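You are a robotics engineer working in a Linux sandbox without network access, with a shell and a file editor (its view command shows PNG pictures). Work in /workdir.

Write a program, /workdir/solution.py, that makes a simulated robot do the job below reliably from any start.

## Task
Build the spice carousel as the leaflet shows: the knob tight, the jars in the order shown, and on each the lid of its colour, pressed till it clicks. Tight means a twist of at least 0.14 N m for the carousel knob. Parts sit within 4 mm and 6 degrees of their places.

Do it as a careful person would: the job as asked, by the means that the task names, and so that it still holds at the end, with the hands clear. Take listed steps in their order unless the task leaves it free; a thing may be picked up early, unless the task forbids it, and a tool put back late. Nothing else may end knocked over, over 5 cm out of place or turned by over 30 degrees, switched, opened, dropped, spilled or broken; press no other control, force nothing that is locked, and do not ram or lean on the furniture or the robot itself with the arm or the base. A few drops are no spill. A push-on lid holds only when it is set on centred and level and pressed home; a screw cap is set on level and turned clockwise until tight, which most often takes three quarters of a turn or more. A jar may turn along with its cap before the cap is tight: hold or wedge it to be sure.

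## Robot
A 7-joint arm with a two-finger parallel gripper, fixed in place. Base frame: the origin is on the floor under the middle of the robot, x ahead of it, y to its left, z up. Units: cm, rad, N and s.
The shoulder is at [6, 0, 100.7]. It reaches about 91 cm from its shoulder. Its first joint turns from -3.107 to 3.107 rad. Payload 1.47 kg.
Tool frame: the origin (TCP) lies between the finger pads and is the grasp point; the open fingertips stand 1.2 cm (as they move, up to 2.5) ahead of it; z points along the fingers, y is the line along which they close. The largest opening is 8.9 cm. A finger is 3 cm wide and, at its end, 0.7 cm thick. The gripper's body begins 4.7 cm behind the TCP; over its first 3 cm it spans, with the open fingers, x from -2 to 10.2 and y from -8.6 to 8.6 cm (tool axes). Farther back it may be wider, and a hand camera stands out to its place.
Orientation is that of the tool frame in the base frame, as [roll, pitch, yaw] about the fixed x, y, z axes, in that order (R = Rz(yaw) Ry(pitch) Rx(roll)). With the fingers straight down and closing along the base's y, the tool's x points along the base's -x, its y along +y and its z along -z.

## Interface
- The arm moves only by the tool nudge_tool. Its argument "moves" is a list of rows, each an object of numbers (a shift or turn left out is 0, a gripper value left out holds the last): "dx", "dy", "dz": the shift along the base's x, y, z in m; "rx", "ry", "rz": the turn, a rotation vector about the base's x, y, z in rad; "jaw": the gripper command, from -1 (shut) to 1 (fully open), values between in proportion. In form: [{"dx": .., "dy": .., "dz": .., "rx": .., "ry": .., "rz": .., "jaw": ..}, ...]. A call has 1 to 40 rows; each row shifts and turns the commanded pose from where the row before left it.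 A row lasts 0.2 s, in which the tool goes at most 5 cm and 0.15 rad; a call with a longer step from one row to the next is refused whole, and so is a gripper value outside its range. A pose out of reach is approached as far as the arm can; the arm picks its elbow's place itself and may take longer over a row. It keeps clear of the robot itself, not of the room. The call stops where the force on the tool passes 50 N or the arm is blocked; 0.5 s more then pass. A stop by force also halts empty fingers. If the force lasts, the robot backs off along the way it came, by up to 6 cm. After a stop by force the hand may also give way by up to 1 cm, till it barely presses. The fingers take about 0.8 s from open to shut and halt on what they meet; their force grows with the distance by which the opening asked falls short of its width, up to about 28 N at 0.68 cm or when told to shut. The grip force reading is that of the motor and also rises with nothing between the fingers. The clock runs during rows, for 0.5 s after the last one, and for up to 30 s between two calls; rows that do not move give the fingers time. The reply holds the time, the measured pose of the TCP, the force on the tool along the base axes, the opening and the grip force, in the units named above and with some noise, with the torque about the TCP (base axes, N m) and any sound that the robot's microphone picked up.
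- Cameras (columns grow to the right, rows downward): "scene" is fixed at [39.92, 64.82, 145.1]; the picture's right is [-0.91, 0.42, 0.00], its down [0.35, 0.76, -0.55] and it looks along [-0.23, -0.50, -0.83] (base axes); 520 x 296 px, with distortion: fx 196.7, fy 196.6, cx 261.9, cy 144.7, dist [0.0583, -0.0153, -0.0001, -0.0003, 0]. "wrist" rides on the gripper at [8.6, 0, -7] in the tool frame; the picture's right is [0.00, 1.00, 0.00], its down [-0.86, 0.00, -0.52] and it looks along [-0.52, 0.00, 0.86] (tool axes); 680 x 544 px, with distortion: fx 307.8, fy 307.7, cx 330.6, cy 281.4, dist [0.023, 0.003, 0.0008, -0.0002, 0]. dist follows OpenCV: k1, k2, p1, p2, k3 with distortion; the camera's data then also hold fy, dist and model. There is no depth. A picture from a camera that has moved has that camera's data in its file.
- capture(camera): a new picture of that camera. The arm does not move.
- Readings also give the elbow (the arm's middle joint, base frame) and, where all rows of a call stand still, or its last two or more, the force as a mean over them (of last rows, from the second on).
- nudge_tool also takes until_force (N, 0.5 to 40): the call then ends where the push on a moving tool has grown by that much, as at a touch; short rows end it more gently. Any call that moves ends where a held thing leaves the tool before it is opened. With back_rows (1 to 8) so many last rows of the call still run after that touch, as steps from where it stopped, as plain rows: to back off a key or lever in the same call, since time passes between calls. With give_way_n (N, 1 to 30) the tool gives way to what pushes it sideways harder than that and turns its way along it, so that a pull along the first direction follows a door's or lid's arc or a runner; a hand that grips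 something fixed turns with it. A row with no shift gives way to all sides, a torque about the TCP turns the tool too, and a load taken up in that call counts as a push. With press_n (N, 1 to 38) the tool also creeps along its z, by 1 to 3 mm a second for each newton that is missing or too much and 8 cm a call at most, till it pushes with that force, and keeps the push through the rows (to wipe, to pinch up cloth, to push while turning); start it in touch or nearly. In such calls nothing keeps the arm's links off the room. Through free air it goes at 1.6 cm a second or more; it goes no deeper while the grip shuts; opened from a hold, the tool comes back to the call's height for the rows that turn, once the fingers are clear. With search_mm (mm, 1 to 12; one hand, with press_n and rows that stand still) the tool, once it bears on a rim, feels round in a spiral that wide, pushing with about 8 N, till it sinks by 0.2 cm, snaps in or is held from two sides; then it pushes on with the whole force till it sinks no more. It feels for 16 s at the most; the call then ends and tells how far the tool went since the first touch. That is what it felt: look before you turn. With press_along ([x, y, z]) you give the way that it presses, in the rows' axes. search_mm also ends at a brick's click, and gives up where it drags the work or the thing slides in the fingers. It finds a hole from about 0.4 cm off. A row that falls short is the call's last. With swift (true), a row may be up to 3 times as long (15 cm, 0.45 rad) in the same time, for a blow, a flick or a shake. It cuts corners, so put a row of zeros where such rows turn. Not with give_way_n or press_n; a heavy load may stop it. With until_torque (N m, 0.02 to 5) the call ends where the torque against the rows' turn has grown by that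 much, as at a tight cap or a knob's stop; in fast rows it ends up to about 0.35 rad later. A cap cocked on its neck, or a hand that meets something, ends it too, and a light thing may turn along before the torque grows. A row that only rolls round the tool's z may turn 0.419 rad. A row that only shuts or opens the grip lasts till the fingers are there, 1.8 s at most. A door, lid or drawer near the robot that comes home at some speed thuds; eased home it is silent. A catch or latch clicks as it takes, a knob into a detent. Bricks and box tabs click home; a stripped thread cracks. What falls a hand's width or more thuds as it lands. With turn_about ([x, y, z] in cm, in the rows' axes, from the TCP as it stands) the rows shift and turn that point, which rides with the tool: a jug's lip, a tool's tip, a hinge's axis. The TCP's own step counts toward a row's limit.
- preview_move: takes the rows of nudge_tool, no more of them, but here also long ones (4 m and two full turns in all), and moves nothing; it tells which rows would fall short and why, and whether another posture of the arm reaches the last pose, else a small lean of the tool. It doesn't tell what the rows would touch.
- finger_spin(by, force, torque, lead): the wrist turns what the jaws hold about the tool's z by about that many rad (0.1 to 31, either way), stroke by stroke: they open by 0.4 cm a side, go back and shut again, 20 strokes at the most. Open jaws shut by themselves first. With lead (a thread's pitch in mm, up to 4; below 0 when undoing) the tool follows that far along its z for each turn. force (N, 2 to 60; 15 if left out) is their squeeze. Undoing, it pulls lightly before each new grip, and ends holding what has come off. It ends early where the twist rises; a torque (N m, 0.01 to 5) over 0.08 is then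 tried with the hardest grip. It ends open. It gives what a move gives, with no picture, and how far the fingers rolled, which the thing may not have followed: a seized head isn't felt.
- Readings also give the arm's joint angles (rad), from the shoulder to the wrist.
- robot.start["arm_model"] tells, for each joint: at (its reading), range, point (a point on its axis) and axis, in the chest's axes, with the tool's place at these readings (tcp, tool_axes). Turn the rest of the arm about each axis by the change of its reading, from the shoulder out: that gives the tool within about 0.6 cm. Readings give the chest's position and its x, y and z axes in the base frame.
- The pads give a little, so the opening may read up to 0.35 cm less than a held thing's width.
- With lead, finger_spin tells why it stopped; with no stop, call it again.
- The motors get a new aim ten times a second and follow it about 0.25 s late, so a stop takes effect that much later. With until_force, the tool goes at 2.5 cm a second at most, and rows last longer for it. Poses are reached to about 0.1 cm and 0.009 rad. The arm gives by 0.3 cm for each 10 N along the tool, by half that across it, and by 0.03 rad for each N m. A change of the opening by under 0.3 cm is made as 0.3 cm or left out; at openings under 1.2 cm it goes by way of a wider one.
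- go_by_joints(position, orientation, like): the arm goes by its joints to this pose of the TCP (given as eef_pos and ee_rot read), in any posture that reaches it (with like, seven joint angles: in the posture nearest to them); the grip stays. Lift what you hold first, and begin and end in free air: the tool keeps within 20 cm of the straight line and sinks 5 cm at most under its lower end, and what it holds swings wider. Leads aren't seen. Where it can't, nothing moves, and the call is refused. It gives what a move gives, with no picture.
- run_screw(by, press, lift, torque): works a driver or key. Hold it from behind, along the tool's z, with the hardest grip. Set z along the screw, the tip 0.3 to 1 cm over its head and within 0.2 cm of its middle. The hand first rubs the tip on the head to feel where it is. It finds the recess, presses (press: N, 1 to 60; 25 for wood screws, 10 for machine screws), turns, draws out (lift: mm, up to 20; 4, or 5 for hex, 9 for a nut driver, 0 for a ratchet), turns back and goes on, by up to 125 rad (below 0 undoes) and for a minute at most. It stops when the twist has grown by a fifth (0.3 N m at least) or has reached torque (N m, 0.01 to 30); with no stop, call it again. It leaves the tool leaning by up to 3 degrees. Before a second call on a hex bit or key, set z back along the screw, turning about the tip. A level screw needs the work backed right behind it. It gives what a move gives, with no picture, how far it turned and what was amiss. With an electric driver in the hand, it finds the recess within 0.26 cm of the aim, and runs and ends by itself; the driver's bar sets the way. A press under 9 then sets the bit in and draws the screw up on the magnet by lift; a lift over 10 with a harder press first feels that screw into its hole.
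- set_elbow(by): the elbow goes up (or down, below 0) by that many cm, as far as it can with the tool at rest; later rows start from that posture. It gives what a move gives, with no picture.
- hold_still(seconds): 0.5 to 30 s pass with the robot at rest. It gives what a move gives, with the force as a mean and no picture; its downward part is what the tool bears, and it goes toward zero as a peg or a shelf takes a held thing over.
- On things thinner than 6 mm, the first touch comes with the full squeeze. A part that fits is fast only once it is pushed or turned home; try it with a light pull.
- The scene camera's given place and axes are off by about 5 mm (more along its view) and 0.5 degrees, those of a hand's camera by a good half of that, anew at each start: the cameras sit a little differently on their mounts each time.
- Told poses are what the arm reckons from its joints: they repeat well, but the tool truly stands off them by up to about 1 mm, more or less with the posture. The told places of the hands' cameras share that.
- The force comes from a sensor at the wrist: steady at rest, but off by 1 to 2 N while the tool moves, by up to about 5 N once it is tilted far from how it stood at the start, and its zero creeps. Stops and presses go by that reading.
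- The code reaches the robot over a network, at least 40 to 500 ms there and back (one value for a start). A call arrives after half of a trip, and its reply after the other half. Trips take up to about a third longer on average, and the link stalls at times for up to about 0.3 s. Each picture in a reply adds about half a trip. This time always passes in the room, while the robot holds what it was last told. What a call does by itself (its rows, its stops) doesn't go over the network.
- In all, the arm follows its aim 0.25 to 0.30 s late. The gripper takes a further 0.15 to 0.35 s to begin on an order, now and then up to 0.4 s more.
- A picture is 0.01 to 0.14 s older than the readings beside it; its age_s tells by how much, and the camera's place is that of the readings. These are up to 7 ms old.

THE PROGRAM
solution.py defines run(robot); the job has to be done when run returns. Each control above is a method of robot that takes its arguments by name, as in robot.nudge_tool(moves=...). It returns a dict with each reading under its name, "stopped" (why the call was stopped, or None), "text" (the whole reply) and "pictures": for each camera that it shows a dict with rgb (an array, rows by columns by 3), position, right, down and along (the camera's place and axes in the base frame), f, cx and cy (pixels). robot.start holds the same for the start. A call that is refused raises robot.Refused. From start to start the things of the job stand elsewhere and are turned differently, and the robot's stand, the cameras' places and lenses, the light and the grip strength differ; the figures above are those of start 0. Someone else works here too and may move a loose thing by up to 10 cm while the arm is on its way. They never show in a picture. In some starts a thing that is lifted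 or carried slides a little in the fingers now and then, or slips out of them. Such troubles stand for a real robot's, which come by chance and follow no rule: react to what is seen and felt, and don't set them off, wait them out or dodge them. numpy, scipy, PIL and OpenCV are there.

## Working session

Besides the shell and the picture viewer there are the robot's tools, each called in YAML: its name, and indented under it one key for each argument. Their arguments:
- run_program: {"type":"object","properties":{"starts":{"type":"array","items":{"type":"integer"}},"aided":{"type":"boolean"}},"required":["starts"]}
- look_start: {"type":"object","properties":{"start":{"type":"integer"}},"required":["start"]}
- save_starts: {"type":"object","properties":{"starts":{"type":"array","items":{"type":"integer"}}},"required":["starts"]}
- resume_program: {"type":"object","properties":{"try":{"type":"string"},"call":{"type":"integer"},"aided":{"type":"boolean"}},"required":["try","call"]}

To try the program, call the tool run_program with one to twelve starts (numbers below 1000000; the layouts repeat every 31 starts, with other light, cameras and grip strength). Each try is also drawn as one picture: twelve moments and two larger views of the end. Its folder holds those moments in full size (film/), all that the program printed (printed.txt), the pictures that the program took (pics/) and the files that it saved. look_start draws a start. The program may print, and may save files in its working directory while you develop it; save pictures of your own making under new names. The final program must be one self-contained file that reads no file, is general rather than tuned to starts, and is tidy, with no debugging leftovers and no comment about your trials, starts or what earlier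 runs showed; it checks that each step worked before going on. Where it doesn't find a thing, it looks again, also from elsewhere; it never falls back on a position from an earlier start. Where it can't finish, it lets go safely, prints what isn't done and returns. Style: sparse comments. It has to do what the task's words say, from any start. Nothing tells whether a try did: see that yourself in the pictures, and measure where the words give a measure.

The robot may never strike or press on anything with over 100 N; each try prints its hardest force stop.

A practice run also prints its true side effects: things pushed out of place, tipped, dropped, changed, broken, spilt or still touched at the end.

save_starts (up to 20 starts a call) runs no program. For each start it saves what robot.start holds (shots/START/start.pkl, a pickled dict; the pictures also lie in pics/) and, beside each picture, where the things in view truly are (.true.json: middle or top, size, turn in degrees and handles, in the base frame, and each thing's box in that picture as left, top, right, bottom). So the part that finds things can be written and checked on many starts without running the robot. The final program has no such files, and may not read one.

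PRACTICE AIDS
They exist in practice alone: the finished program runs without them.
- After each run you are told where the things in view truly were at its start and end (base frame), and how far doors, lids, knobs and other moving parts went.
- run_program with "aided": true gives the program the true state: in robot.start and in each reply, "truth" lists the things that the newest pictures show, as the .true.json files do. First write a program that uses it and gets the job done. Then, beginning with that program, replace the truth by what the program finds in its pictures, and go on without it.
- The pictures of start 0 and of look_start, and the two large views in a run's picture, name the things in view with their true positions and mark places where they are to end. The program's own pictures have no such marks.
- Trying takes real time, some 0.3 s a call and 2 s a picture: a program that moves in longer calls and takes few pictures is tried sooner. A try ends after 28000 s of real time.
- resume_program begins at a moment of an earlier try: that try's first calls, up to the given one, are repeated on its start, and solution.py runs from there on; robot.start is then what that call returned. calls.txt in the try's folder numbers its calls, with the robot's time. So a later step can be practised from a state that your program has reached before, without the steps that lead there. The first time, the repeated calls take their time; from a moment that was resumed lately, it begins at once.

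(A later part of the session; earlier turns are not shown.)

```bash
cd /workdir; sed -n 1,345p src/e_job.py
```

```text
class Scene:
    """What is known of the table, of the loose parts on it and of the carousel."""

    def __init__(self, table, order):
        self.table, self.order = table, order
        self.loose, self.built = {}, {}
        self.first_hole = 0
        names = [(kind, None) for kind in ('turntable', 'ring', 'sleeve', 'knob')]
        names += [(kind, colour) for kind in ('jar', 'lid') for colour in order]
        self.needed = {part.name: part for part in (Part(kind, UP, colour=colour) for kind, colour in names)}

    def parts(self, *without):
        return [part for part in (*self.built.values(), *self.loose.values()) if part.name not in without]

    def seat(self, part):
        """Where this part's foot belongs."""
        spot = self.built['base'].foot
        if part.kind == 'lid':
            spot = self.built[f'{part.colour} jar'].foot
        elif part.kind == 'jar':
            spot = self.hole(part.colour, self.first_hole)
        return np.r_[spot[:2], TABLE + SEATS[part.kind]]

    def hole(self, colour, first):
        return self.built['ring'].holes()[(first - self.order.index(colour)) % 6]

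    def mismatch(self, views, part):
        return off_colour(colour_of(views, part, self.table, self.parts()), part)

    def take_stock(self, views, again=True):
        """Finds the carousel and all loose parts; on a later look, those not seen where they were may have fallen."""
        if len(self.built) > 1:
            self.find_carousel(views, 12)
        else:
            base = find_standing(views, self.table, [Part('base', UP)], [])
            if not base:
                raise Trouble('the base was not found')
            self.built = {'base': base[0]}
        wanted = [part for name, part in self.needed.items() if name not in self.built]
        found = {part.name: part for part in find_standing(views, self.table, wanted, [*self.built.values()])}
        before, self.loose = self.loose, dict(found)
        if again:
            doubtful = [part for part in wanted if part.radius < 5 and not (
                part.name in found and part.name in before and norm(found[part.name].foot - before[part.name].foot) < 0.7)]
            for part in doubtful:
                self.loose.pop(part.name, None)
            for part in doubtful:
                hints = [known[part.name].middle for known in (found, before) if part.name in known]
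                fallen = find_fallen(views, self.table, part, self.parts(), hints)
                if fallen:
                    self.loose[part.name] = fallen
        logstock(self, wanted)  #DEV

    def carousel_at(self, x):
        """The built parts after a shift and a turn of the whole; further numbers shift single jars in their holes."""
        centre, spin, parts = self.built['base'].foot, turn(UP, x[2]), []
        for part in self.built.values():
            foot = centre + [x[0], x[1], 0] + spin @ (part.foot - centre)
            if part.colour and len(x) > 3:
                foot[:2] += x[3:].reshape(-1, 2)[COLOURS.index(part.colour)]
            parts.append(part.at(foot, spin @ part.axes))
        return parts

    def find_carousel(self, views, half=0.6, extra=()):
        """Measures the carousel anew, within this distance of where it was."""
        guide = start = self.built.get('ring') or self.built.get('turntable') or self.built['base']
        others = [*self.loose.values(), *extra] if half < 2 else []
        if half > 2:
            plane = plane_grid(guide.foot, half + 10, 0.16)
            scores = circle_map(views, plane, TOPS[guide.kind]) * (apart(plane, guide.foot) < half)
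            start = guide.at(peaks(scores, plane, 1, 1)[0])
        stack = [part.at(part.foot + start.foot - guide.foot) for part in self.built.values()]
        found = find_near(views, start, others + stack, min(half, 0.6))[0]
        x = np.r_[(found.foot - guide.foot)[:2], direction((found.axes @ guide.axes.T)[:, 0])]
        if half > 2:
            x = max((x + [0, 0, k * np.pi / 3] for k in range(6)), key=lambda y: self.likeness(views, self.carousel_at(y)))
        before, self.built = self.built, {part.name: part for part in self.carousel_at(x)}
        for name, part in self.built.items():
            if part.colour:
                self.built[name] = part.at(self.seat(part))
        y = fit(views, self.carousel_at, [0.3, 0.3, 0.05] + [0.05] * 12, others)
        self.built = {part.name: part for part in self.carousel_at(y)}
        score, count = match(views, self.built[guide.name], others + [*self.built.values()])
        log('carousel', self.built['base'].foot[:2], 'moved', (self.built['base'].foot - before['base'].foot)[:2], x[2] + y[2], 'score', score, count)  #DEV
        if score < 0.2 or count < 25:
            self.built = before
            raise Trouble('the carousel is not where it was')

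    def likeness(self, views, stack):
        """How well the pictures bear out the jars and lids of this carousel."""
        return sum(match(views, part, stack)[0] - 0.4 * off_colour(colour_of(views, part, self.table, stack), part)
                   for part in stack if part.colour)

    def confirm(self, view, name):
        """Measures a loose part anew from close by."""
        part, score, count = find_near([view], self.loose[name], self.parts())
        log('confirm', name, (part.foot - self.loose[name].foot)[:2], score, count, 'colour', self.mismatch([view], part))  #DEV
        if score < 0.22 or count < 12 or self.mismatch([view], part) > 0.5:
            raise Trouble(f'the {name} is not where it was')
        self.loose[name] = part
        return part

    def neighbours_stayed(self, view, part):
        for other in self.loose.values():
            if other.name != part.name and apart(other.middle, part.middle) < other.extent + 18:
                if len(view.edges(other, self.parts())[0]) > 0.6 * len(other.outline(view.eye)[0]):
                    if find_near([view], other, self.parts(), 0.4)[1] < 0.17:
                        log('neighbour', other.name)  #DEV
                        return False
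        return True

    def find_seated(self, views, name):
        """The named part if it shows in its place in the carousel, fastened or not."""
        part = self.built.get(name, self.needed[name])
        seat = self.seat(part)
        part, score, count = find_near(views, part.at(seat), self.parts(), 0.25)
        log('seated', name, (part.foot - seat)[:2], score, count, 'colour', self.mismatch(views, part))  #DEV
        coloured = part.kind in ('jar', 'sleeve') or self.mismatch(views, part) < 0.45
        return part if score > 0.24 and count > 20 and coloured and apart(part.foot, seat) < 0.45 else None

    def spare(self, part):
        return NARROW if part.upright and part.foot[2] > TABLE + 0.5 else WIDE

    def costs(self, part, tilt, headings=HEADINGS):
        """For each heading, how cramped it is to hold the part where it stands, in the carousel or on the table."""
        lift, others = 3, self.parts(part.name)
        if self.spare(part) == NARROW:
            lift, others = TABLE + ENTRIES[part.kind] + 1 - part.foot[2], self.parts(part.name, f'{part.colour} jar')
        return hand_costs(grip_position(part, headings, tilt), headings, tilt, lift, grip_width(part) + self.spare(part),
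                          self.table, others)

    def plan(self, part, noise):
        """Tilt, heading at the pick and heading at the seat for building this part in, or None."""
        seat = self.seat(part)
        tilts = np.zeros(1) if part.kind == 'knob' else TILTS
        pick, place = (np.array([self.costs(posed, tilt) for tilt in tilts]) for posed in (part, part.at(seat)))
        turning = HEADINGS[None, :] - HEADINGS[:, None]
        costs = pick[:, :, None] + place[:, None, :] + 0.02 * np.abs(wrap(turning))
        costs += 1.5 * (tilts[:, None, None] - GRIPS[part.kind][2]) ** 2 + noise(costs.shape)
        if part.kind == 'ring':
            costs += 0.1 * np.cos(6 * (direction(part.axes[:, 0]) + turning - azimuth(seat)))
        tilt, first, second = np.unravel_index(costs.argmin(), costs.shape)
        log('plan', part.name, costs.min(), 'tilt', tilts[tilt], wrap(HEADINGS[first] - azimuth(part.foot)), wrap(HEADINGS[second] - azimuth(seat)), pick[tilt, first], place[tilt, second])  #DEV
        return (tilts[tilt], HEADINGS[first], HEADINGS[second]) if costs.min() < np.inf else None

    def grips(self, part):
        """Ways (cost, tilt, heading) to lift the part off the table; those that turn a tipped one up cost least."""
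        options = []
        for tilt in TILTS if part.upright else np.r_[TIPPING, steps(0.2, 0.2) if part.lying else []]:
            headings = HEADINGS
            if part.lying:
                headings = direction(part.axis) + np.pi * np.array([tilt > 0] if abs(tilt) > 0.3 else [0, 1])
            extra = 1.5 * (tilt - GRIPS[part.kind][2]) ** 2 if part.upright else 1.5 * (abs(tilt) < 0.3)
            costs = self.costs(part, tilt, headings) + extra
            options += [(cost, tilt, heading) for cost, heading in zip(costs, headings) if cost < np.inf]
        return sorted(options)

    def free_spots(self, part, avoid):
        """Places on the table with room all round, the handiest first."""
        table = self.table
        spots = table.origin + grid(steps(40, 1.5), steps(40, 1.5), [0]) @ table.axes.T
        room = np.minimum(table.room(spots) + (1 if part.radius > 5 else -1), table.left - table.local(spots)[:, 1] - 5)
        for other in [*self.parts(part.name), *avoid]:
            room = np.minimum(room, apart(spots, other.middle) - (9.1 if other.kind == 'base' else other.extent))
        merit = np.minimum(room - part.extent, 7) - 0.5 * np.maximum(np.abs(apart(spots, SHOULDER) - 50) - 13, 0)
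        merit -= 0.02 * apart(spots, part.middle) + 100 * (room < part.extent + 1)
        return [spots[index] for index in np.argsort(-merit)[:120:6] if merit[index] > -50]

    def choose_holes(self):
        """Chooses the hole for the first jar so that all jars and lids are handiest to put in."""
        def by_tilt(part):
            return np.array([self.costs(part, tilt).min() for tilt in TILTS])

        small = [part for part in self.loose.values() if part.colour and part.upright]
        picks = {part.name: by_tilt(part) + 1.5 * TILTS ** 2 for part in small}
        places = {kind: [by_tilt(Part(kind, np.r_[hole[:2], TABLE + SEATS[kind]])) for hole in self.built['ring'].holes()]
                  for kind in ('jar', 'lid')}
        self.first_hole = min(range(6), key=lambda first: sum(
            min((picks[part.name] + places[part.kind][(first - self.order.index(part.colour)) % 6]).min(), 3)
            for part in small))


class Job:
    def __init__(self, robot):
        self.robot, self.arm = robot, Arm(robot)
        self.random = np.random.default_rng(0)
        self.mount = np.zeros(6)
        self.scene = self.held = None
        self.gap = self.rest_tilt = self.knob_turn = 0.0
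        self.fastened, self.done, self.rechecked = set(), set(), set()

    # Looking

    def look(self):
        picture = self.robot.capture(camera='wrist')['pictures']['wrist']
        logview(self, picture)  #DEV
        return View(picture, self.mount, (self.arm.position, self.arm.axes, self.arm.width))

    def overlook(self, middle, turns):
        """Pictures of the whole table from above its middle, with the camera looking these ways."""
        way, views = azimuth(middle), []
        for swing, tilt, height in turns:
            position = SHOULDER + min(apart(middle, SHOULDER) - 14, 52) * flat(way) - 6 * flat(way + swing)
            position[2] = TABLE + height
            self.travel(position, way + swing, tilt, OPEN)
            views.append(self.look())
        return views

    def find_workplace(self):
        """The middle between the two bamboo discs."""
        arm, start = self.arm, self.robot.start['pictures']
        views = [View(start['scene']), View(start['wrist'], hand=(arm.position, arm.axes, arm.width))]
        middle, sure = find_discs(views)
        if sure[0] < 0.2:
            middle = SHOULDER + 60 * flat(0.3)
        for swing in (-1.6, -0.6, 0.6, 1.6):
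            position = SHOULDER + 40 * flat(azimuth(middle))
            position[2] = TABLE + 40
            drift = azimuth(position) - azimuth(arm.position)
            arm.follow([(position, arm.heading + drift, 0.0), (position, azimuth(middle) + swing, 0.0)], OPEN)
            arm.raise_elbow()
            views += [self.look(), View(self.robot.capture(camera='scene')['pictures']['scene'])]
            middle, sure = find_discs(views)
            if sure[1] > 0.35:
                break
        return middle

    def get_bearings(self):
        """Finds the table, reads the leaflet, and finds all parts while fitting the camera's seat to them."""
        middle, views = self.find_workplace(), []
        for turns in SURVEYS:
            views += self.overlook(middle, turns)
            large = find_standing(views, Table(views, middle), [Part(kind, UP) for kind in LARGE], [])
            if len(large) < 3:
                continue
            self.mount, _ = calibrate(views, large)
            table = Table(views, middle)
            order = read_order(views, table)
            if order:
                scene = self.scene = Scene(table, order)
                scene.take_stock(views, again=False)
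                self.mount, parts = calibrate(views, scene.parts())
                for part in parts:
                    (scene.built if part.kind == 'base' else scene.loose)[part.name] = part
                log('mount', self.mount, order, table.left - table.right, table.back - table.front)  #DEV
                return
        raise Trouble('the large parts or the leaflet were not found')

    def survey(self, name):
        """Looks over the table for everything, and from more sides if the named part does not show."""
        scene, views = self.scene, []
        for turns in SURVEYS:
            views += self.overlook(scene.table.origin, turns)
            seated = scene.find_seated(views, name)
            if seated and seated.radius > 5:
                scene.built.setdefault(name, seated)
            elif not seated and name not in self.fastened:
                scene.built.pop(name, None)
            scene.take_stock(views)
            if name not in scene.built and name not in scene.loose:
                seated = scene.find_seated(views, name)
                if seated:
                    scene.built[name] = seated
            if name in scene.built or name in scene.loose:
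                return

    def in_hand(self):
        """The held part as it stands in the room."""
        part = self.held
        return part.at(self.arm.position + self.arm.axes @ part.foot, self.arm.axes @ part.axes)

    def measure_held(self, view):
        """Finds how the held part sits between the fingers."""
        arm, part = self.arm, self.held
        pivot = np.array([0, 0, fingertip(arm.width) - 0.7])

        def shifted(x):
            pitch = turn((0, 1, 0), x[..., 2])
            return pivot + x[..., [0, 3, 1]] + pitch @ (part.foot - pivot), pitch @ part.axes

        def build(x):
            foot, axes = shifted(x)
            return [part.at(arm.position + arm.axes @ foot, arm.axes @ axes @ turn(UP, x[4]))]

        trials = grid(steps(1.2, 0.1), steps(1.2, 0.1), steps(0.3, 0.05), [0], [0])
        feet, axes = shifted(trials)
        slid = trials[best_pose([view], self.in_hand(), arm.position + feet @ arm.axes.T, arm.axes @ axes)]
        spread = [0.3, 0.3, 0.05, 0.1, 0.1 if part.kind == 'ring' else 1e-4]
        options = [fit([view], build, spread, reaches=(7, 4, 2.5, 1.5), start=x) for x in (np.zeros(5), slid)]
        scores = [match([view], build(x)[0])[0] for x in options]
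        x = options[int(scores[1] > 1.15 * scores[0] + 0.02)]
        log('held', part.name, x, scores, options[1][:3])  #DEV
        foot, axes = shifted(x)
        self.held = part.at(foot, axes @ turn(UP, x[4]))

    # Moving

    def cruise(self, position):
        """This position at the height at which fingers and load pass over everything."""
        load = fingertip(self.arm.width) + 0.8
        if self.held:
            load = norm(self.held.foot) + (0.3 if self.in_hand().upright else 2.5)
        return np.r_[position[:2], TABLE + load + (18.2 if self.scene and 'knob' in self.scene.built else 16.2)]

    def roomy(self, position):
        """The nearest position at which the hand can turn freely."""
        if self.scene is None:
            return position
        table = self.scene.table
        ahead, aside, height = table.local(position)
        return table.origin + table.axes @ [min(ahead, table.back - 5), min(aside, table.left - 16), height]

    def travel(self, goal, heading, tilt, opening=None):
        """Goes up, across with the hand hanging fairly straight, and down to the goal."""
        arm = self.arm
        if not self.held:
            arm.raise_elbow()
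        leave, arrive = (np.r_[p[:2], max(p[2], self.cruise(p)[2])] for p in (arm.aim[0], goal))
        before, after = np.clip([arm.tilt, tilt], -0.7, 0.5)
        stops = [(leave, arm.heading, arm.tilt), (leave, arm.heading, before)] * int(leave[2] > arm.aim[0][2] + 0.3)
        for point, way, lean in ((leave, arm.heading, before), (arrive, heading, after)):
            inner = self.roomy(point)
            if apart(inner, point) > 1:
                spare = roll(inner, way, lean)
                stops.append((inner, way + spare - np.clip(spare, -MAX_ROLL, MAX_ROLL), lean))
        stops += [(arrive, heading, after), (arrive, heading, tilt), (goal, heading, tilt)]
        if not arm.follow(stops, opening):
            self.check_hold()
            raise Trouble(f'the arm was stopped on its way: {arm.stopped}')

    def rise(self):
        position = self.cruise(self.arm.aim[0])
        if position[2] > self.arm.aim[0][2]:
            self.arm.move(position)

    def holding(self):
        return self.held is not None and abs(self.arm.width - self.gap) < 1.0

    def check_hold(self):
        if self.held and not self.holding():
            name, self.held = self.held.name, None
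            raise Trouble(f'the {name} left the fingers')
```

```bash
cd /workdir; sed -n 346,680p src/e_job.py; cat src/z_dev.py
```

```text
    def upright_tilt(self):
        return np.arctan2(-self.held.axis[0], -self.held.axis[2])

    # Handling

    def pick(self, name, tilt, heading):
        arm, scene = self.arm, self.scene
        part = scene.loose[name]
        width, spare = grip_width(part), scene.spare(part)

        def approach(over):
            way = heading + part.lying * wrap(2 * (direction(part.axis) - heading)) / 2
            position = grip_position(part, way, tilt)
            if over:
                fingers = fingertip(width) * np.cos(tilt) + 1.5 * abs(np.sin(tilt))
                position[2] = max(top for _, _, top in part.columns()) + 2 + fingers
            arm.resync()
            if not arm.follow([(position, way, tilt)], until_force=6):
                raise Trouble(f'the fingers met something on their way to the {name}')

        self.travel(self.cruise(grip_position(part, heading, tilt)), heading, tilt, width + spare)
        view = self.look()
        part = scene.confirm(view, name)
        if name not in self.rechecked and not scene.neighbours_stayed(view, part):
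            self.rechecked.add(name)
            raise Trouble(f'something near the {name} has moved')
        approach(over=True)
        part = scene.confirm(self.look(), name)
        approach(over=False)
        arm.set_opening(0)
        log('grip', name, arm.width, tilt)  #DEV
        if abs(arm.width - width) > 0.45:
            arm.set_opening(width + spare)
            raise Trouble(f'the {name} is not between the fingers')
        del scene.loose[name]
        self.held = part.at((part.foot - arm.position) @ arm.axes * [1, 0, 1], arm.axes.T @ part.axes)
        self.gap = arm.width
        self.rest_tilt = tilt - np.sign(tilt) * np.pi / 2 * (not part.upright and abs(tilt) > 0.3)
        from_wall = scene.table.left - scene.table.local(part.middle)[1] - part.extent
        arm.move(arm.aim[0] + 1.5 * UP + np.clip(from_wall - 1, -1, 0) * scene.table.axes[:, 1])
        self.check_hold()

    def let_go(self, spare):
        part, self.held = self.in_hand(), None
        self.arm.set_opening(self.gap + spare + 0.05)
        return part

    def rest_pose(self, spot, heading, tilt):
        """The position at which the hand sets the held part down on this spot, and the part as it then rests."""
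        axes = attitude(heading, tilt)
        rest = self.held.at(spot, axes @ self.held.axes).resting(spot)
        return rest.middle - axes @ self.held.middle, rest

    def set_down(self, spot, heading):
        arm, tilt = self.arm, self.rest_tilt
        position, rest = self.rest_pose(spot, heading, tilt)
        self.travel(self.cruise(position), heading, tilt)
        self.check_hold()
        self.measure_held(self.look())
        if rest.upright:
            tilt = np.clip(self.upright_tilt(), TIPPING[0] - 0.05, TIPPING[-1] + 0.05)
        position, rest = self.rest_pose(spot, heading, tilt)
        arm.follow([(position + 9 * UP, heading, tilt)])
        arm.move(position - 0.5 * UP, until_force=3)
        self.check_hold()
        log('set down', self.held.name, arm.position - position, arm.stopped)  #DEV
        if arm.position[2] > position[2] + 1.0:
            raise Trouble('the place for setting down is taken')
        self.scene.loose[rest.name] = self.let_go(WIDE).resting(spot)
        self.rise()

    def set_aside(self, avoid=()):
        """Sets the held part down where there is room and, if it is then still tipped, a way to turn it up."""
        scene, tilt = self.scene, self.rest_tilt
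        for spot in scene.free_spots(self.in_hand(), avoid):
            positions, rests = zip(*(self.rest_pose(spot, heading, tilt) for heading in HEADINGS))
            costs = hand_costs(np.array(positions), HEADINGS, tilt, 12, round(self.gap, 1) + WIDE, scene.table, scene.parts())
            for index in np.argsort(costs)[:(costs < 1.5).sum()]:
                if rests[index].upright or min(scene.grips(rests[index]), default=[9])[0] < 1:
                    log('aside', spot, tilt, wrap(HEADINGS[index] - azimuth(spot)), costs[index])  #DEV
                    return self.set_down(spot, HEADINGS[index])
        raise Trouble(f'there is no room to set the {self.held.name} down')

    def move_aside(self, name, avoid=()):
        """Moves a part to a free spot, a tipped one turned a quarter if possible; if it is hemmed in, a neighbour."""
        scene = self.scene
        target = scene.loose[name]
        for part in sorted(scene.loose.values(), key=lambda other: apart(other.middle, target.middle) - other.extent):
            grips = scene.grips(part) if apart(part.middle, target.middle) - part.extent < 10 else []
            if grips:
                cost, tilt, heading = min(grips, key=lambda grip: grip[0] + 0.05 * self.random.random())
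                log('move aside', part.name, part.axis, cost, tilt, wrap(heading - azimuth(part.middle)))  #DEV
                self.pick(part.name, tilt, heading)
                return self.set_aside([*avoid, target] if part is not target else avoid)
        raise Trouble(f'there is no way to grip the {name}')

    def make_room(self):
        """Clears the turntable's place, and slides the base nearer if the hand could not stand upright over it."""
        scene = self.scene
        base = scene.built['base']
        goal, excess = base.foot, apart(base.foot, SHOULDER) - MAX_BASE_DISTANCE
        if excess > 0:
            goals = base.foot + np.vstack([length * flat(azimuth(base.foot) + np.pi + steps(1.2, 0.1))
                                           for length in np.arange(0.5, excess + 3, 0.25)])
            goals = goals[apart(goals, SHOULDER) < MAX_BASE_DISTANCE - 0.5]
            crowding = sum(apart(goals, part.middle) < part.extent + (7.5 if part.radius > 5 else 9.6)
                           for part in scene.loose.values())
            goal = goals[(crowding + 0.2 * apart(goals, base.foot)).argmin()]
        for part in list(scene.loose.values()):
            if part.radius < 5 and apart(part.middle, goal) < part.extent + (9.6 if excess > 0 else 9.0):
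                self.move_aside(part.name, [base.at(goal)])
        if excess > 0:
            self.slide_base(goal)

    def slide_base(self, goal):
        """Draws the base over the table by the foot of its post."""
        arm, scene = self.arm, self.scene
        base, tilts = scene.built['base'], TILTS[TILTS < -0.45]
        post = Part('turntable', SEATS['turntable'] * UP)
        costs = np.array([sum(
            hand_costs(place + grip_position(post, HEADINGS, tilt), HEADINGS, tilt, 14, 3, scene.table,
                       [*scene.loose.values(), base.at(place)]) for place in (base.foot, goal)) for tilt in tilts])
        if costs.min() == np.inf:
            raise Trouble('there is no way to grip the post')
        row, column = np.unravel_index(costs.argmin(), costs.shape)
        offset = grip_position(post, HEADINGS[column], tilts[row])
        self.travel(self.cruise(base.foot + offset), HEADINGS[column], tilts[row], 4)
        scene.find_carousel([self.look()])
        if not arm.move(scene.built['base'].foot + offset, until_force=6):
            raise Trouble('the fingers met something beside the post')
        arm.set_opening(0)
        arm.move(goal + offset, until_force=25)
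        arm.set_opening(4)
        scene.built['base'] = base.at(np.r_[(arm.position - offset)[:2], TABLE])
        self.rise()
        scene.find_carousel([self.look()], 3)
        if apart(scene.built['base'].foot, SHOULDER) > MAX_BASE_DISTANCE:
            raise Trouble('the base did not come near enough')

    # Building

    def over_seat(self, heading, height):
        """The pose that holds the part upright over its seat with its foot this high above the table."""
        tilt = self.upright_tilt()
        foot = np.r_[self.scene.seat(self.held)[:2], TABLE + height]
        return foot - attitude(heading, tilt) @ self.held.foot, heading, tilt

    def hover(self, heading):
        """Carries the held part over its seat and measures both."""
        position, _, tilt = self.over_seat(heading, 0)
        self.travel(self.cruise(position), heading, tilt)
        self.check_hold()
        view = self.look()
        self.measure_held(view)
        if self.held.radius < 5:
            self.scene.find_carousel([view], extra=[self.in_hand()])
        if self.held.kind == 'knob' and (abs(self.upright_tilt()) > 0.06 or abs(self.held.middle[0]) > 0.35):
            raise Trouble('the knob sits askew in the fingers')
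        if abs(self.upright_tilt() - self.rest_tilt) > 0.15:
            raise Trouble(f'the {self.held.name} has turned in the fingers')

    def lower(self, heading):
        """Lowers the held part until it bears on its seat, feeling for the way in if it catches on a rim."""
        arm, name = self.arm, self.held.name
        entry, rest = ENTRIES[self.held.kind], RESTS[self.held.kind]
        height = max(self.in_hand().foot[2] - TABLE, entry + 2)
        arm.follow([self.over_seat(heading, height), self.over_seat(heading, entry + 1.6)])
        self.check_hold()
        arm.resync()
        arm.follow([self.over_seat(heading, entry + 0.8), self.over_seat(heading, rest - 0.4)], until_force=4)
        if not arm.stopped and arm.move(arm.aim[0] - 0.5 * UP, until_force=3) and arm.reply['ft_force'][2] < 3:
            self.check_hold()
            raise Trouble(f'there is nothing under the {name}')
        for attempt in range(5):
            self.check_hold()
            if attempt and self.in_hand().foot[2] > TABLE + rest + 0.35:
                self.measure_held(self.look())
            log('lowered', name, self.in_hand().foot - [*self.scene.seat(self.held)[:2], TABLE + rest], arm.reply['ft_force'])  #DEV
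            if self.in_hand().foot[2] < TABLE + rest + 0.35:
                return
            if attempt < 4:
                arm.press(7, search_mm=4)
        raise Trouble(f'the {name} does not go down to its seat')

    def snap_on(self, name):
        """Presses the lid in the fingers until it clicks."""
        for force in (26, 34):
            self.arm.press(force, rows=4)
            log('pressed', force, self.arm.heard, self.arm.position, self.arm.reply.get('mean force'))  #DEV
            if 'snap' in self.arm.heard or 'click' in self.arm.heard:
                return self.fastened.add(name)
        raise Trouble(f'the {name} did not click')

    def screw_on(self):
        """Turns the knob between the fingers down the stud until it is tight."""
        arm, knob = self.arm, self.scene.built['knob']
        for _ in range(10):
            rolled, stiff = arm.spin(by=12, force=15, torque=KNOB_TORQUE, lead=KNOB_LEAD)
            self.knob_turn += rolled
            log('spin', rolled, arm.stopped, arm.position - knob.foot)  #DEV
            if stiff and self.knob_turn > KNOB_LEAST_TURN:
                self.fastened.add('knob')
                self.rise()
                return arm.follow([(arm.aim[0], arm.heading + arm.joints[6] / 2, 0.0)])
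            if stiff:
                arm.spin(by=-self.knob_turn - 2, force=15, lead=-KNOB_LEAD)
                self.knob_turn = 0.0
            left = max(RESTS['knob'] - SEATS['knob'] - 0.1 * KNOB_LEAD * self.knob_turn / (2 * np.pi), 0)
            arm.follow([(grip_position(knob, arm.heading, 0.0) + left * UP, arm.heading, 0.0)])
        raise Trouble('the knob does not get tight')

    def put_in(self, name, attempt):
        """Takes a loose part, turning it up first if it has fallen over, and sets it on its seat."""
        scene = self.scene
        for _ in range(6):
            if name not in scene.loose:
                raise Trouble(f'the {name} was not found')
            part = scene.loose[name]
            plan = part.upright and scene.plan(part, lambda shape: 0.1 * attempt * self.random.random(shape))
            if plan:
                break
            self.move_aside(name)
        else:
            raise Trouble(f'there is no way to put the {name} in its place')
        tilt, first, second = plan
        self.pick(name, tilt, first)
        self.hover(second)
        self.arm.heard = ''
        self.lower(second)
        seat = scene.seat(part)
        if part.kind == 'lid':
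            self.snap_on(name)
        if part.kind == 'knob':
            self.held, self.knob_turn = None, 0.0
            scene.built[name] = Part('knob', seat)
            return self.screw_on()
        scene.built[name] = part.at(seat, turn(UP, direction(self.let_go(NARROW).axes[:, 0])))
        self.rise()

    def fasten(self, name):
        """Goes back to a knob or a lid that sits in its place but is not fast yet."""
        arm, scene = self.arm, self.scene
        part = scene.built[name]
        tilts = np.zeros(1) if part.kind == 'knob' else TILTS
        costs = np.array([scene.costs(part, tilt) + 1.5 * tilt ** 2 for tilt in tilts])
        if costs.min() == np.inf:
            raise Trouble(f'there is no way to grip the {name}')
        row, column = np.unravel_index(costs.argmin(), costs.shape)
        heading, tilt = HEADINGS[column], tilts[row]
        self.travel(self.cruise(grip_position(part, heading, tilt)), heading, tilt, grip_width(part) + NARROW)
        scene.find_carousel([self.look()])
        position = grip_position(scene.built[name], heading, tilt) + (RESTS[part.kind] - SEATS[part.kind]) * UP
        if not arm.move(position, until_force=6):
            raise Trouble(f'the fingers met something on their way to the {name}')
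        if part.kind == 'knob':
            return self.screw_on()
        arm.set_opening(0)
        arm.heard = ''
        try:
            self.snap_on(name)
        finally:
            arm.set_opening(grip_width(part) + NARROW)
            self.rise()

    def step(self, name, attempt):
        scene = self.scene
        kind = scene.needed[name].kind
        if name not in scene.built:
            if kind == 'turntable':
                self.make_room()
            if kind == 'jar' and not any(part.colour for part in scene.built.values()):
                scene.choose_holes()
            self.put_in(name, attempt)
        elif kind in ('knob', 'lid') and name not in self.fastened:
            self.fasten(name)
        else:
            return
        view = self.look()
        scene.find_carousel([view])
        if not scene.find_seated([view], name):
            raise Trouble(f'the {name} does not show in its place')

    def free_hand(self):
        if self.holding():
            self.rise()
            self.set_aside()
        self.held = None
        self.rise()

    def build(self):
        self.get_bearings()
        for name in self.scene.needed:
            for attempt in range(ATTEMPTS):
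                try:
                    if attempt:
                        self.free_hand()
                        self.survey(name)
                    self.step(name, attempt)
                    break
                except Trouble as trouble:
                    log('TROUBLE', name, trouble)  #DEV
                    if attempt == ATTEMPTS - 1:
                        raise
            self.done.add(name)
        self.inspect()

    def inspect(self):
        """Takes the hand well clear and checks that every part is still in its place."""
        scene = self.scene
        views = self.overlook(scene.table.origin, SURVEYS[1])
        scene.find_carousel(views, 12)
        for name, part in scene.built.items():
            if part.kind in ('ring', 'knob', 'lid') and not scene.find_seated(views, name):
                self.done.discard(name)
                raise Trouble(f'the {name} does not show in its place')

    def give_up(self, reason):
        try:
            self.free_hand()
        except Trouble:
            self.arm.set_opening(OPEN)
        left = [name for name in self.scene.needed if name not in self.done] if self.scene else ['everything']
        print(f'Stopped because {reason}. Not done: {", ".join(left)}.')


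def run(robot):
    job = Job(robot)
    try:
        job.build()
    except Trouble as trouble:
        job.give_up(trouble)
    logend(job)  #DEV


import pickle, time  #DEV
np.set_printoptions(precision=2, suppress=True, linewidth=200)  #DEV
LOG = open('log.txt', 'w'); STATE = dict(n=0, t=0, views=[], truth={}, t0=time.time(), short=[])  #DEV
def fmt(a):  #DEV
    if isinstance(a, (float, np.floating)): return f'{a:.2f}'  #DEV
    if isinstance(a, list) and a and isinstance(a[0], (float, np.floating)): return str(np.array(a))  #DEV
    return str(a)  #DEV
def log(*a):  #DEV
    line = f"{STATE['n']} " + ' '.join(fmt(x) for x in a); LOG.write(line + '\n'); LOG.flush()  #DEV
    if a[0] == 'TROUBLE': STATE['short'].append(line)  #DEV
def logreply(arm):  #DEV
    r = arm.reply  #DEV
    if 'text' in r and hasattr(arm, 'aim'): STATE['n'] += 1  #DEV
    for t in r.get('truth') or []: STATE['truth'][t['name']] = t  #DEV
    skip = ('text', 'truth', 'pictures', 'chest axes', 'chest position', 'elbow', 't', 'eef_pos', 'ee_rot', 'ft_force', 'ft_torque', 'width', 'grip_force', 'joint angles', 'mean force', "joints allow a turn about the tool's z of", 'arm_model')  #DEV
    extra = {k[:30]: str(v)[:70] for k, v in r.items() if v is not None and k not in skip}  #DEV
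    e = arm.position - arm.aim[0] if hasattr(arm, 'aim') else 0  #DEV
    log('  .', r['t'], arm.position, 'e', e, 'F', r['ft_force'], 'w', r['width'], 'q', np.array(r['joint angles']), extra or '')  #DEV
def logview(job, picture):  #DEV
    STATE['n'] += 1  #DEV
    STATE['views'].append(dict(n=STATE['n'], mount=job.mount, hand=(job.arm.position, job.arm.axes, job.arm.width), cam={k: v for k, v in picture.items() if k != 'rgb'},  #DEV
        parts=[(p.kind, p.foot, p.axes, p.colour) for p in (job.scene.parts() if job.scene else []) + ([job.in_hand()] if job.held else [])], held=job.held and (job.held.kind, job.held.foot, job.held.axes, job.held.colour), built=job.scene and list(job.scene.built), table=job.scene and vars(job.scene.table), order=job.scene and job.scene.order, first=job.scene and job.scene.first_hole))  #DEV
    pickle.dump(STATE['views'], open('views.pkl', 'wb'))  #DEV
def logstock(job, wanted):  #DEV
    log('stock', len(job.loose), 'of', len(wanted), ' '.join(f'{n}{p.middle[:2].round(1)}' + ('' if p.upright else str(p.axis)) for n, p in job.loose.items()))  #DEV
def logtruth(job, name):  #DEV
    pass  #DEV
def logend(job):  #DEV
    print('done', len(job.done), 'real', round(time.time() - STATE['t0']), 'cpu', round(time.process_time()), *STATE['short'][:8], sep='; ')  #DEV
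```

```bash
cd /workdir; cat tmp/h.py; echo ------; cat tmp/t11.py; echo -----; cat tmp/mkresume.py; echo ----; cat tmp/b_flip.py; echo; grep -n -A22 'def straighten' tmp/src_v1/d_arm.py; ls runs
```

```text
import pickle,sys,time,glob,os
exec(''.join(open(f).read() for f in sorted(glob.glob('/workdir/src/[a-e]_*.py'))))
def log(*a): print(*a)
def logstock(*a): pass
np.set_printoptions(precision=2, suppress=True, linewidth=200)
def load(run):
    V=pickle.load(open(f'runs/{run}/views.pkl','rb'))
    files=[f for f in sorted(glob.glob(f'runs/{run}/pics/*_wrist.png')) if not os.path.basename(f).startswith('000')]
    for v,f in zip(V,files[-len(V):]): v['file']=f
    return {v['n']:v for v in V}
def mkview(v):
    pic=dict(v['cam'],rgb=cv2.imread(v['file'])[...,::-1].copy())
    return View(pic,v['mount'],v['hand'])
def mktable(v):
    t=Table.__new__(Table); t.__dict__.update(v['table']); return t
def mkparts(v): return [Part(*p) for p in v['parts']]
def show(v,parts,z=1,crop=None):
    im=(np.clip(v.image*0.45,0,1)**0.8*255).astype(np.uint8)[...,::-1].copy()
    im=cv2.resize(im,None,fx=z,fy=z,interpolation=cv2.INTER_CUBIC)
    for p in parts:
        pts,_=v.edges(p,parts)
        for u in v.project(p.foot+pts@p.axes.T): cv2.circle(im,tuple(np.round(((u+0.5)*z-0.5)*8).astype(int)),5,(0,255,0),-1,cv2.LINE_AA,3)
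    if crop is not None:
        c=(v.project(np.array(crop[0],float))*z).astype(int); h=crop[1]
        im=cv2.copyMakeBorder(im,2000,2000,2000,2000,0)[c[1]+2000-h:c[1]+2000+h,c[0]+2000-h:c[0]+2000+h]
    return im
def tile(ims,n,path='tmp/m.png'):
    ims=ims+[np.zeros_like(ims[0])]*(-len(ims)%n)
    cv2.imwrite(path,np.vstack([np.hstack(ims[i:i+n]) for i in range(0,len(ims),n)]))
------
exec(open('tmp/h.py').read())
def face(views,part,height):
    around=flat(np.linspace(0,2*np.pi,24,endpoint=False)); out=[]
    for view in views:
        c=part.foot+height*part.axis; s=view.eye-c; f=(s@part.axis)/norm(s)*(1 if height else -1)
        rings=c+(np.array([0.9,1.4,1.92])[:,None,None]*around)@part.axes.T
        ok=view.shows(rings.reshape(-1,3)).reshape(3,-1).all(0)
        if f>0.25 and ok.sum()>8:
            L=np.log(sample(view.smooth,view.project(rings[:,ok])).mean(-1))
            out.append((f,np.mean(L[2]-L[1]),np.mean(L[2]-L[0]),np.median(L[2]-L[1]),norm(s)))
    return out
R={}
for run in ('016_start3','016_start8','016_start15','016_start20'):
    V=load(run); first=[k for k in V if V[k]['table'] is not None and len(V[k]['parts'])>10][0]
    for n,v in V.items():
        P=mkparts(v if n>=first else V[first]); 
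        if n<first: v=dict(v,mount=V[first]['mount'])
        if v['held']: continue
        view=mkview(v)
        for p in P:
            if p.kind=='lid' and p.foot[2]<75 and view.shows(p.middle[None]+UP,[q for q in P if q is not p])[0]:
                q,s,c=find_near([view],p,P,0.3)
                if s>0.4:
                    for o in face([view],q,1.7): R.setdefault((p.colour,0 if o[4]<20 else 1 if o[4]<32 else 2),[]).append(o)
for k in sorted(R): a=np.array(R[k]); print(k,len(a),'mean',a[:,1:4].mean(0),'max',a[:,1:4].max(0))
V=load('018_start20'); views=[mkview(V[n]) for n in (61,63,65,67,69,71,73,76)]
for c,s in (('black',[54.7,5.2]),('blue',[79.9,-25.5])):
    p=Part('lid',UP,turn((1,0,0),np.pi),c).resting(np.array(s)); p=find_near(views,p)[0]
    print(c,np.array(face(views,p,0)))
p=mkparts(V[28]); p=[q for q in p if q.name=='black lid'][0]; print(face([mkview(V[28]),mkview(V[26])],p,1.7),face([mkview(V[28])],p,0))
p=Part('lid',UP,turn(UP,0)@turn((0,1,0),np.pi/2),'red'); T=mktable(V[61]); p=find_fallen(views[:4],T,p,[q for q in mkparts(V[61]) if q.name!='red lid'],[]); print(np.array(face(views,p,0)),np.array(face(views,p,1.7)))
-----
# usage: mkresume.py run view_n dev_body_file : appends a dev run() that restores the job's knowledge
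import sys,pickle,base64
run,n,body=sys.argv[1:4]
v={x['n']:x for x in pickle.load(open(f'/workdir/runs/{run}/views.pkl','rb'))}[int(n)]
def plain(x):
    import numpy as np
    if isinstance(x,dict): return {k:plain(y) for k,y in x.items()}
    if isinstance(x,(list,tuple)): return [plain(y) for y in x]
    if isinstance(x,(np.ndarray,np.generic)): return x.tolist()
    return x
st=plain({k:v.get(k) for k in ('mount','parts','built','table','order','first')})
open('/workdir/solution.py','a').write(f'''
ST={st!r}
def restore(robot):
    job=Job(robot); job.mount=np.array(ST['mount'])
    t=Table.__new__(Table); t.__dict__.update({{k:np.array(v) for k,v in ST['table'].items()}})
    sc=job.scene=Scene(t,ST['order'] or ['red','black','blue','orange','green','yellow'])
    for k,f,a,c in ST['parts']:
        p=Part(k,f,np.array(a),c)
        if p.name not in ST['built']: sc.loose[p.name]=p
    P={{Part(k,f,None,c).name:Part(k,f,np.array(a),c) for k,f,a,c in ST['parts']}}
    sc.built={{n:P[n] for n in ST['built']}}
    job.fastened={{n for n in sc.built if n=='knob' or 'lid' in n}}
    sc.first_hole=ST['first'] or 0
    j=[p for p in sc.built.values() if p.kind=='jar']
    if j: sc.first_hole=min(range(6),key=lambda k: apart(sc.hole(j[0].colour,k),j[0].foot))
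    job.get_bearings=lambda: None
    return job
'''+open(body).read())
----
def run(robot):
    job=restore(robot); sc=job.scene
    try:
        job.rise()
        job.survey('orange lid')
        p=sc.loose['orange lid']; sc.loose['orange lid']=p.at(p.foot,turn((1,0,0),np.pi)).resting(p.middle)
        for name,n in (('black lid',2),('red lid',1),('blue lid',2),('green lid',1)):
            p=sc.loose[name]
            sc.loose[name]=p.at(p.foot,turn((1,0,0),np.pi)).resting(p.foot)
            for i in range(n):
                job.move_aside(name)
            p=sc.loose[name]; sc.loose[name]=p.at(p.foot,p.axes@turn((1,0,0),np.pi)).resting(p.middle)
    except Trouble as t:
        log('TROUBLE',t)
    job.held=None
    for turns in SURVEYS: job.overlook(sc.table.origin,turns)
    logend(job)

120:    def straighten(self):
121-        """Brings the elbow back above the line from the shoulder to the hand."""
122-        if abs(self.reply['joint angles'][2]) > 0.45:
123-            like = [azimuth(self.position), 0.1, 0, 1.6, 0, 1.5, roll(self.position, self.heading, self.tilt)]
124-            try:
125-                self.take(self.robot.go_by_joints(position=self.reply['eef_pos'], orientation=self.reply['ee_rot'],
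126-                                                  like=[float(angle) for angle in like]))
127-            except self.robot.Refused:
128-                return
129-            self.resync()
130-
131-
132-def grip_width(kind):
133-    return 2 * GRIPS[kind][0]
134-
135-
136-def held_foot(kind, tilt):
137-    """Where a part's foot lies in the tool frame when it is gripped with this tilt."""
138-    along = np.clip(1.4 * tilt, -0.8, 0.8)
139-    height = GRIPS[kind][1] + (1.5 - abs(along)) * abs(np.sin(tilt))
140-    return np.array([along + height * np.sin(tilt), 0, fingertip(grip_width(kind)) + height * np.cos(tilt)])
141-
142-
002_start1
004_start3
005_start3
006_start0
006_start1
006_start10
006_start20
006_start3
006_start7
007_start0
008_start0
009_start0
010_start0
011_start0
012_start0
013_start26
014_start3
015_start0
016_start1
016_start10
016_start15
016_start20
016_start3
016_start8
017_start20
018_start20
```

```bash
cd /workdir; python tmp/t11.py 2>&1 | tail -60; grep -m12 ' \. ' runs/016_start3/log.txt | cut -c1-170
```

```text
('black', 0) 5 mean [-0.02 -0.02 -0.03] max [0.05 0.06 0.05]
('black', 1) 30 mean [0.04 0.05 0.03] max [0.2  0.39 0.22]
('black', 2) 79 mean [0.02 0.01 0.03] max [0.31 0.32 0.26]
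('blue', 0) 3 mean [-0.13 -0.2  -0.13] max [-0.08 -0.12 -0.06]
('blue', 1) 7 mean [-0.04 -0.04 -0.05] max [0.01 0.02 0.05]
('blue', 2) 78 mean [-0.08 -0.09 -0.06] max [0.04 0.04 0.08]
('green', 0) 7 mean [-0.02 -0.02 -0.01] max [0.07 0.09 0.06]
('green', 1) 19 mean [0.01 0.01 0.  ] max [0.06 0.06 0.06]
('green', 2) 82 mean [-0.01 -0.03 -0.  ] max [0.13 0.14 0.18]
('orange', 0) 8 mean [ 0. -0. -0.] max [0.04 0.04 0.03]
('orange', 1) 28 mean [0.   0.01 0.  ] max [0.05 0.06 0.06]
('orange', 2) 96 mean [-0.03 -0.03 -0.02] max [0.08 0.11 0.09]
('red', 0) 5 mean [0.02 0.02 0.  ] max [0.04 0.08 0.02]
('red', 1) 24 mean [-0.   -0.01 -0.01] max [0.04 0.05 0.05]
('red', 2) 88 mean [-0.01 -0.01  0.01] max [0.12 0.12 0.15]
('yellow', 0) 7 mean [ 0.    0.01 -0.  ] max [0.04 0.08 0.04]
('yellow', 1) 17 mean [ 0.   -0.01 -0.01] max [0.03 0.03 0.03]
('yellow', 2) 77 mean [-0.06 -0.07 -0.05] max [0.04 0.06 0.05]
black [[ 0.97  1.04  0.71  1.12 51.95]
 [ 0.96  1.09  0.67  1.04 46.81]
 [ 0.95  0.84  0.58  0.93 51.98]
 [ 0.95  1.03  0.67  1.06 46.99]
 [ 0.96  1.09  0.76  1.03 47.24]
 [ 0.92  1.3   0.72  0.99 41.71]
 [ 0.92  1.21  0.7   1.07 41.62]
 [ 0.95  1.18  0.8   1.25 41.29]]
blue [[ 0.7   0.85  1.26  0.88 72.03]
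 [ 0.67  0.77  1.15  0.82 67.2 ]
 [ 0.83  1.22  1.01  1.21 59.66]
 [ 0.75  1.29  1.41  1.37 60.54]
 [ 0.66  1.23  1.37  1.28 57.62]
 [ 0.59  0.89  1.4   1.   65.93]]
[(np.float64(0.7881157794903594), np.float32(1.3726377), np.float32(1.3182989), np.float32(1.1848917), np.float64(15.328862482610678)), (np.float64(0.48900125534552763), np.float32(1.8477592), np.float32(1.6789422), np.float32(1.6207387), np.float64(24.640557697234104))] []
  option red lid [55.75 17.58 76.1 ] [-0.61 -0.79  0.  ] 0.666217431003456 224 0.06563593156338422
  option red lid [55.77 17.59 76.1 ] [ 0.61  0.79 -0.  ] 0.6674548590030273 225 0.06337277794369252
  option red lid [55.75 17.59 76.1 ] [-0.61 -0.79  0.  ] 0.6662627571065965 224 0.06573073872944227
  option red lid [56.05 18.89 74.85] [0. 0. 1.] 0.21226929467682176 220 0.06191370112286166
  option red lid [56.04 18.89 74.85] [ 0.  0. -1.] 0.2042336188721965 220 0.07191636011567261
  option red lid [55.77 17.59 76.1 ] [ 0.61  0.79 -0.  ] 0.6672870207985628 225 0.06447267518810924
  option red lid [55.75 17.58 76.1 ] [-0.61 -0.79  0.  ] 0.6665471219380255 224 0.06563593156338422
  option red lid [55.77 17.59 76.1 ] [0.61 0.79 0.  ] 0.6676674589518669 225 0.06447790317762488
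  option red lid [55.76 17.53 74.85] [0. 0. 1.] 0.2060222245704997 220 0.05862182864293635
  option red lid [55.76 17.53 74.85] [ 0.  0. -1.] 0.20947017245497382 220 0.056520058445739714
  option red lid [56.79 20.35 74.85] [0. 0. 1.] 0.2024041532178873 220 0.5786444167105913
[[ 0.35  0.09  0.12  0.09 51.23]
 [ 0.44  0.1   0.13  0.11 50.65]] []
0   . 0.00 [ 47.31  21.9  102.14] e 0 F [0. 0. 0.] w 8.88 q [ 0.48  0.01  1.92 -2.65] 
1   . 4.00 [ 44.59  10.7  114.  ] e [ 0.05 -0.01  0.  ] F [ 0.3  0.2 -0.1] w 8.88 q [ 0.26  0.01  1.79 -1.54] 
3   . 8.50 [ 41.68  12.92 119.04] e [0.04 0.03 0.04] F [ 0.3 -0.1  0.1] w 8.88 q [ 0.41 -0.05  1.66 -2.55] 
5   . 12.20 [ 45.89  17.3  112.  ] e [ 0.01 -0.01  0.  ] F [ 0.1 -0.1 -0.2] w 8.88 q [ 0.33  0.    1.77 -1.52] 
7   . 16.70 [ 53.31  13.18 116.05] e [0.04 0.05 0.05] F [0.6 0.  0.3] w 8.88 q [ 0.18  0.08  1.7  -0.01] 
9   . 21.10 [ 49.09   5.67 111.98] e [ 0.   -0.07 -0.02] F [-0.1  0.3  0.4] w 8.88 q [0.04 0.16 1.77 1.5 ] 
11   . 42.10 [61.   40.42 92.27] e [-0.02  0.    0.07] F [-0.2  0.1  0.1] w 4.40 q [0.3  0.33 1.87 0.27] 
13   . 47.50 [61.07 40.27 82.93] e [-0.02 -0.09  0.05] F [0.3 0.  0.2] w 4.40 q [0.46 0.12 1.88 0.38] 
15   . 51.00 [61.07 40.42 78.1 ] e [-0.04  0.08  0.07] F [0.  0.1 0.3] w 4.40 q [ 0.56 -0.01  1.86  0.43] 
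16   . 53.20 [61.06 40.38 78.06] e [-0.05  0.04  0.03] F [0.  0.4 0.7] w 2.80 q [ 0.57 -0.01  1.86  0.43] 
17   . 54.50 [61.1  39.38 79.47] e [-0.01  0.04 -0.06] F [ 0.1  0.1 -0.9] w 2.80 q [0.52 0.03 1.89 0.41] 
18   . 58.40 [50.66 11.57 94.69] e [-0.    0.07  0.04] F [ 0.1  0.  -1.3] w 2.80 q [-0.71  0.88  2.54 -1.43] 
```

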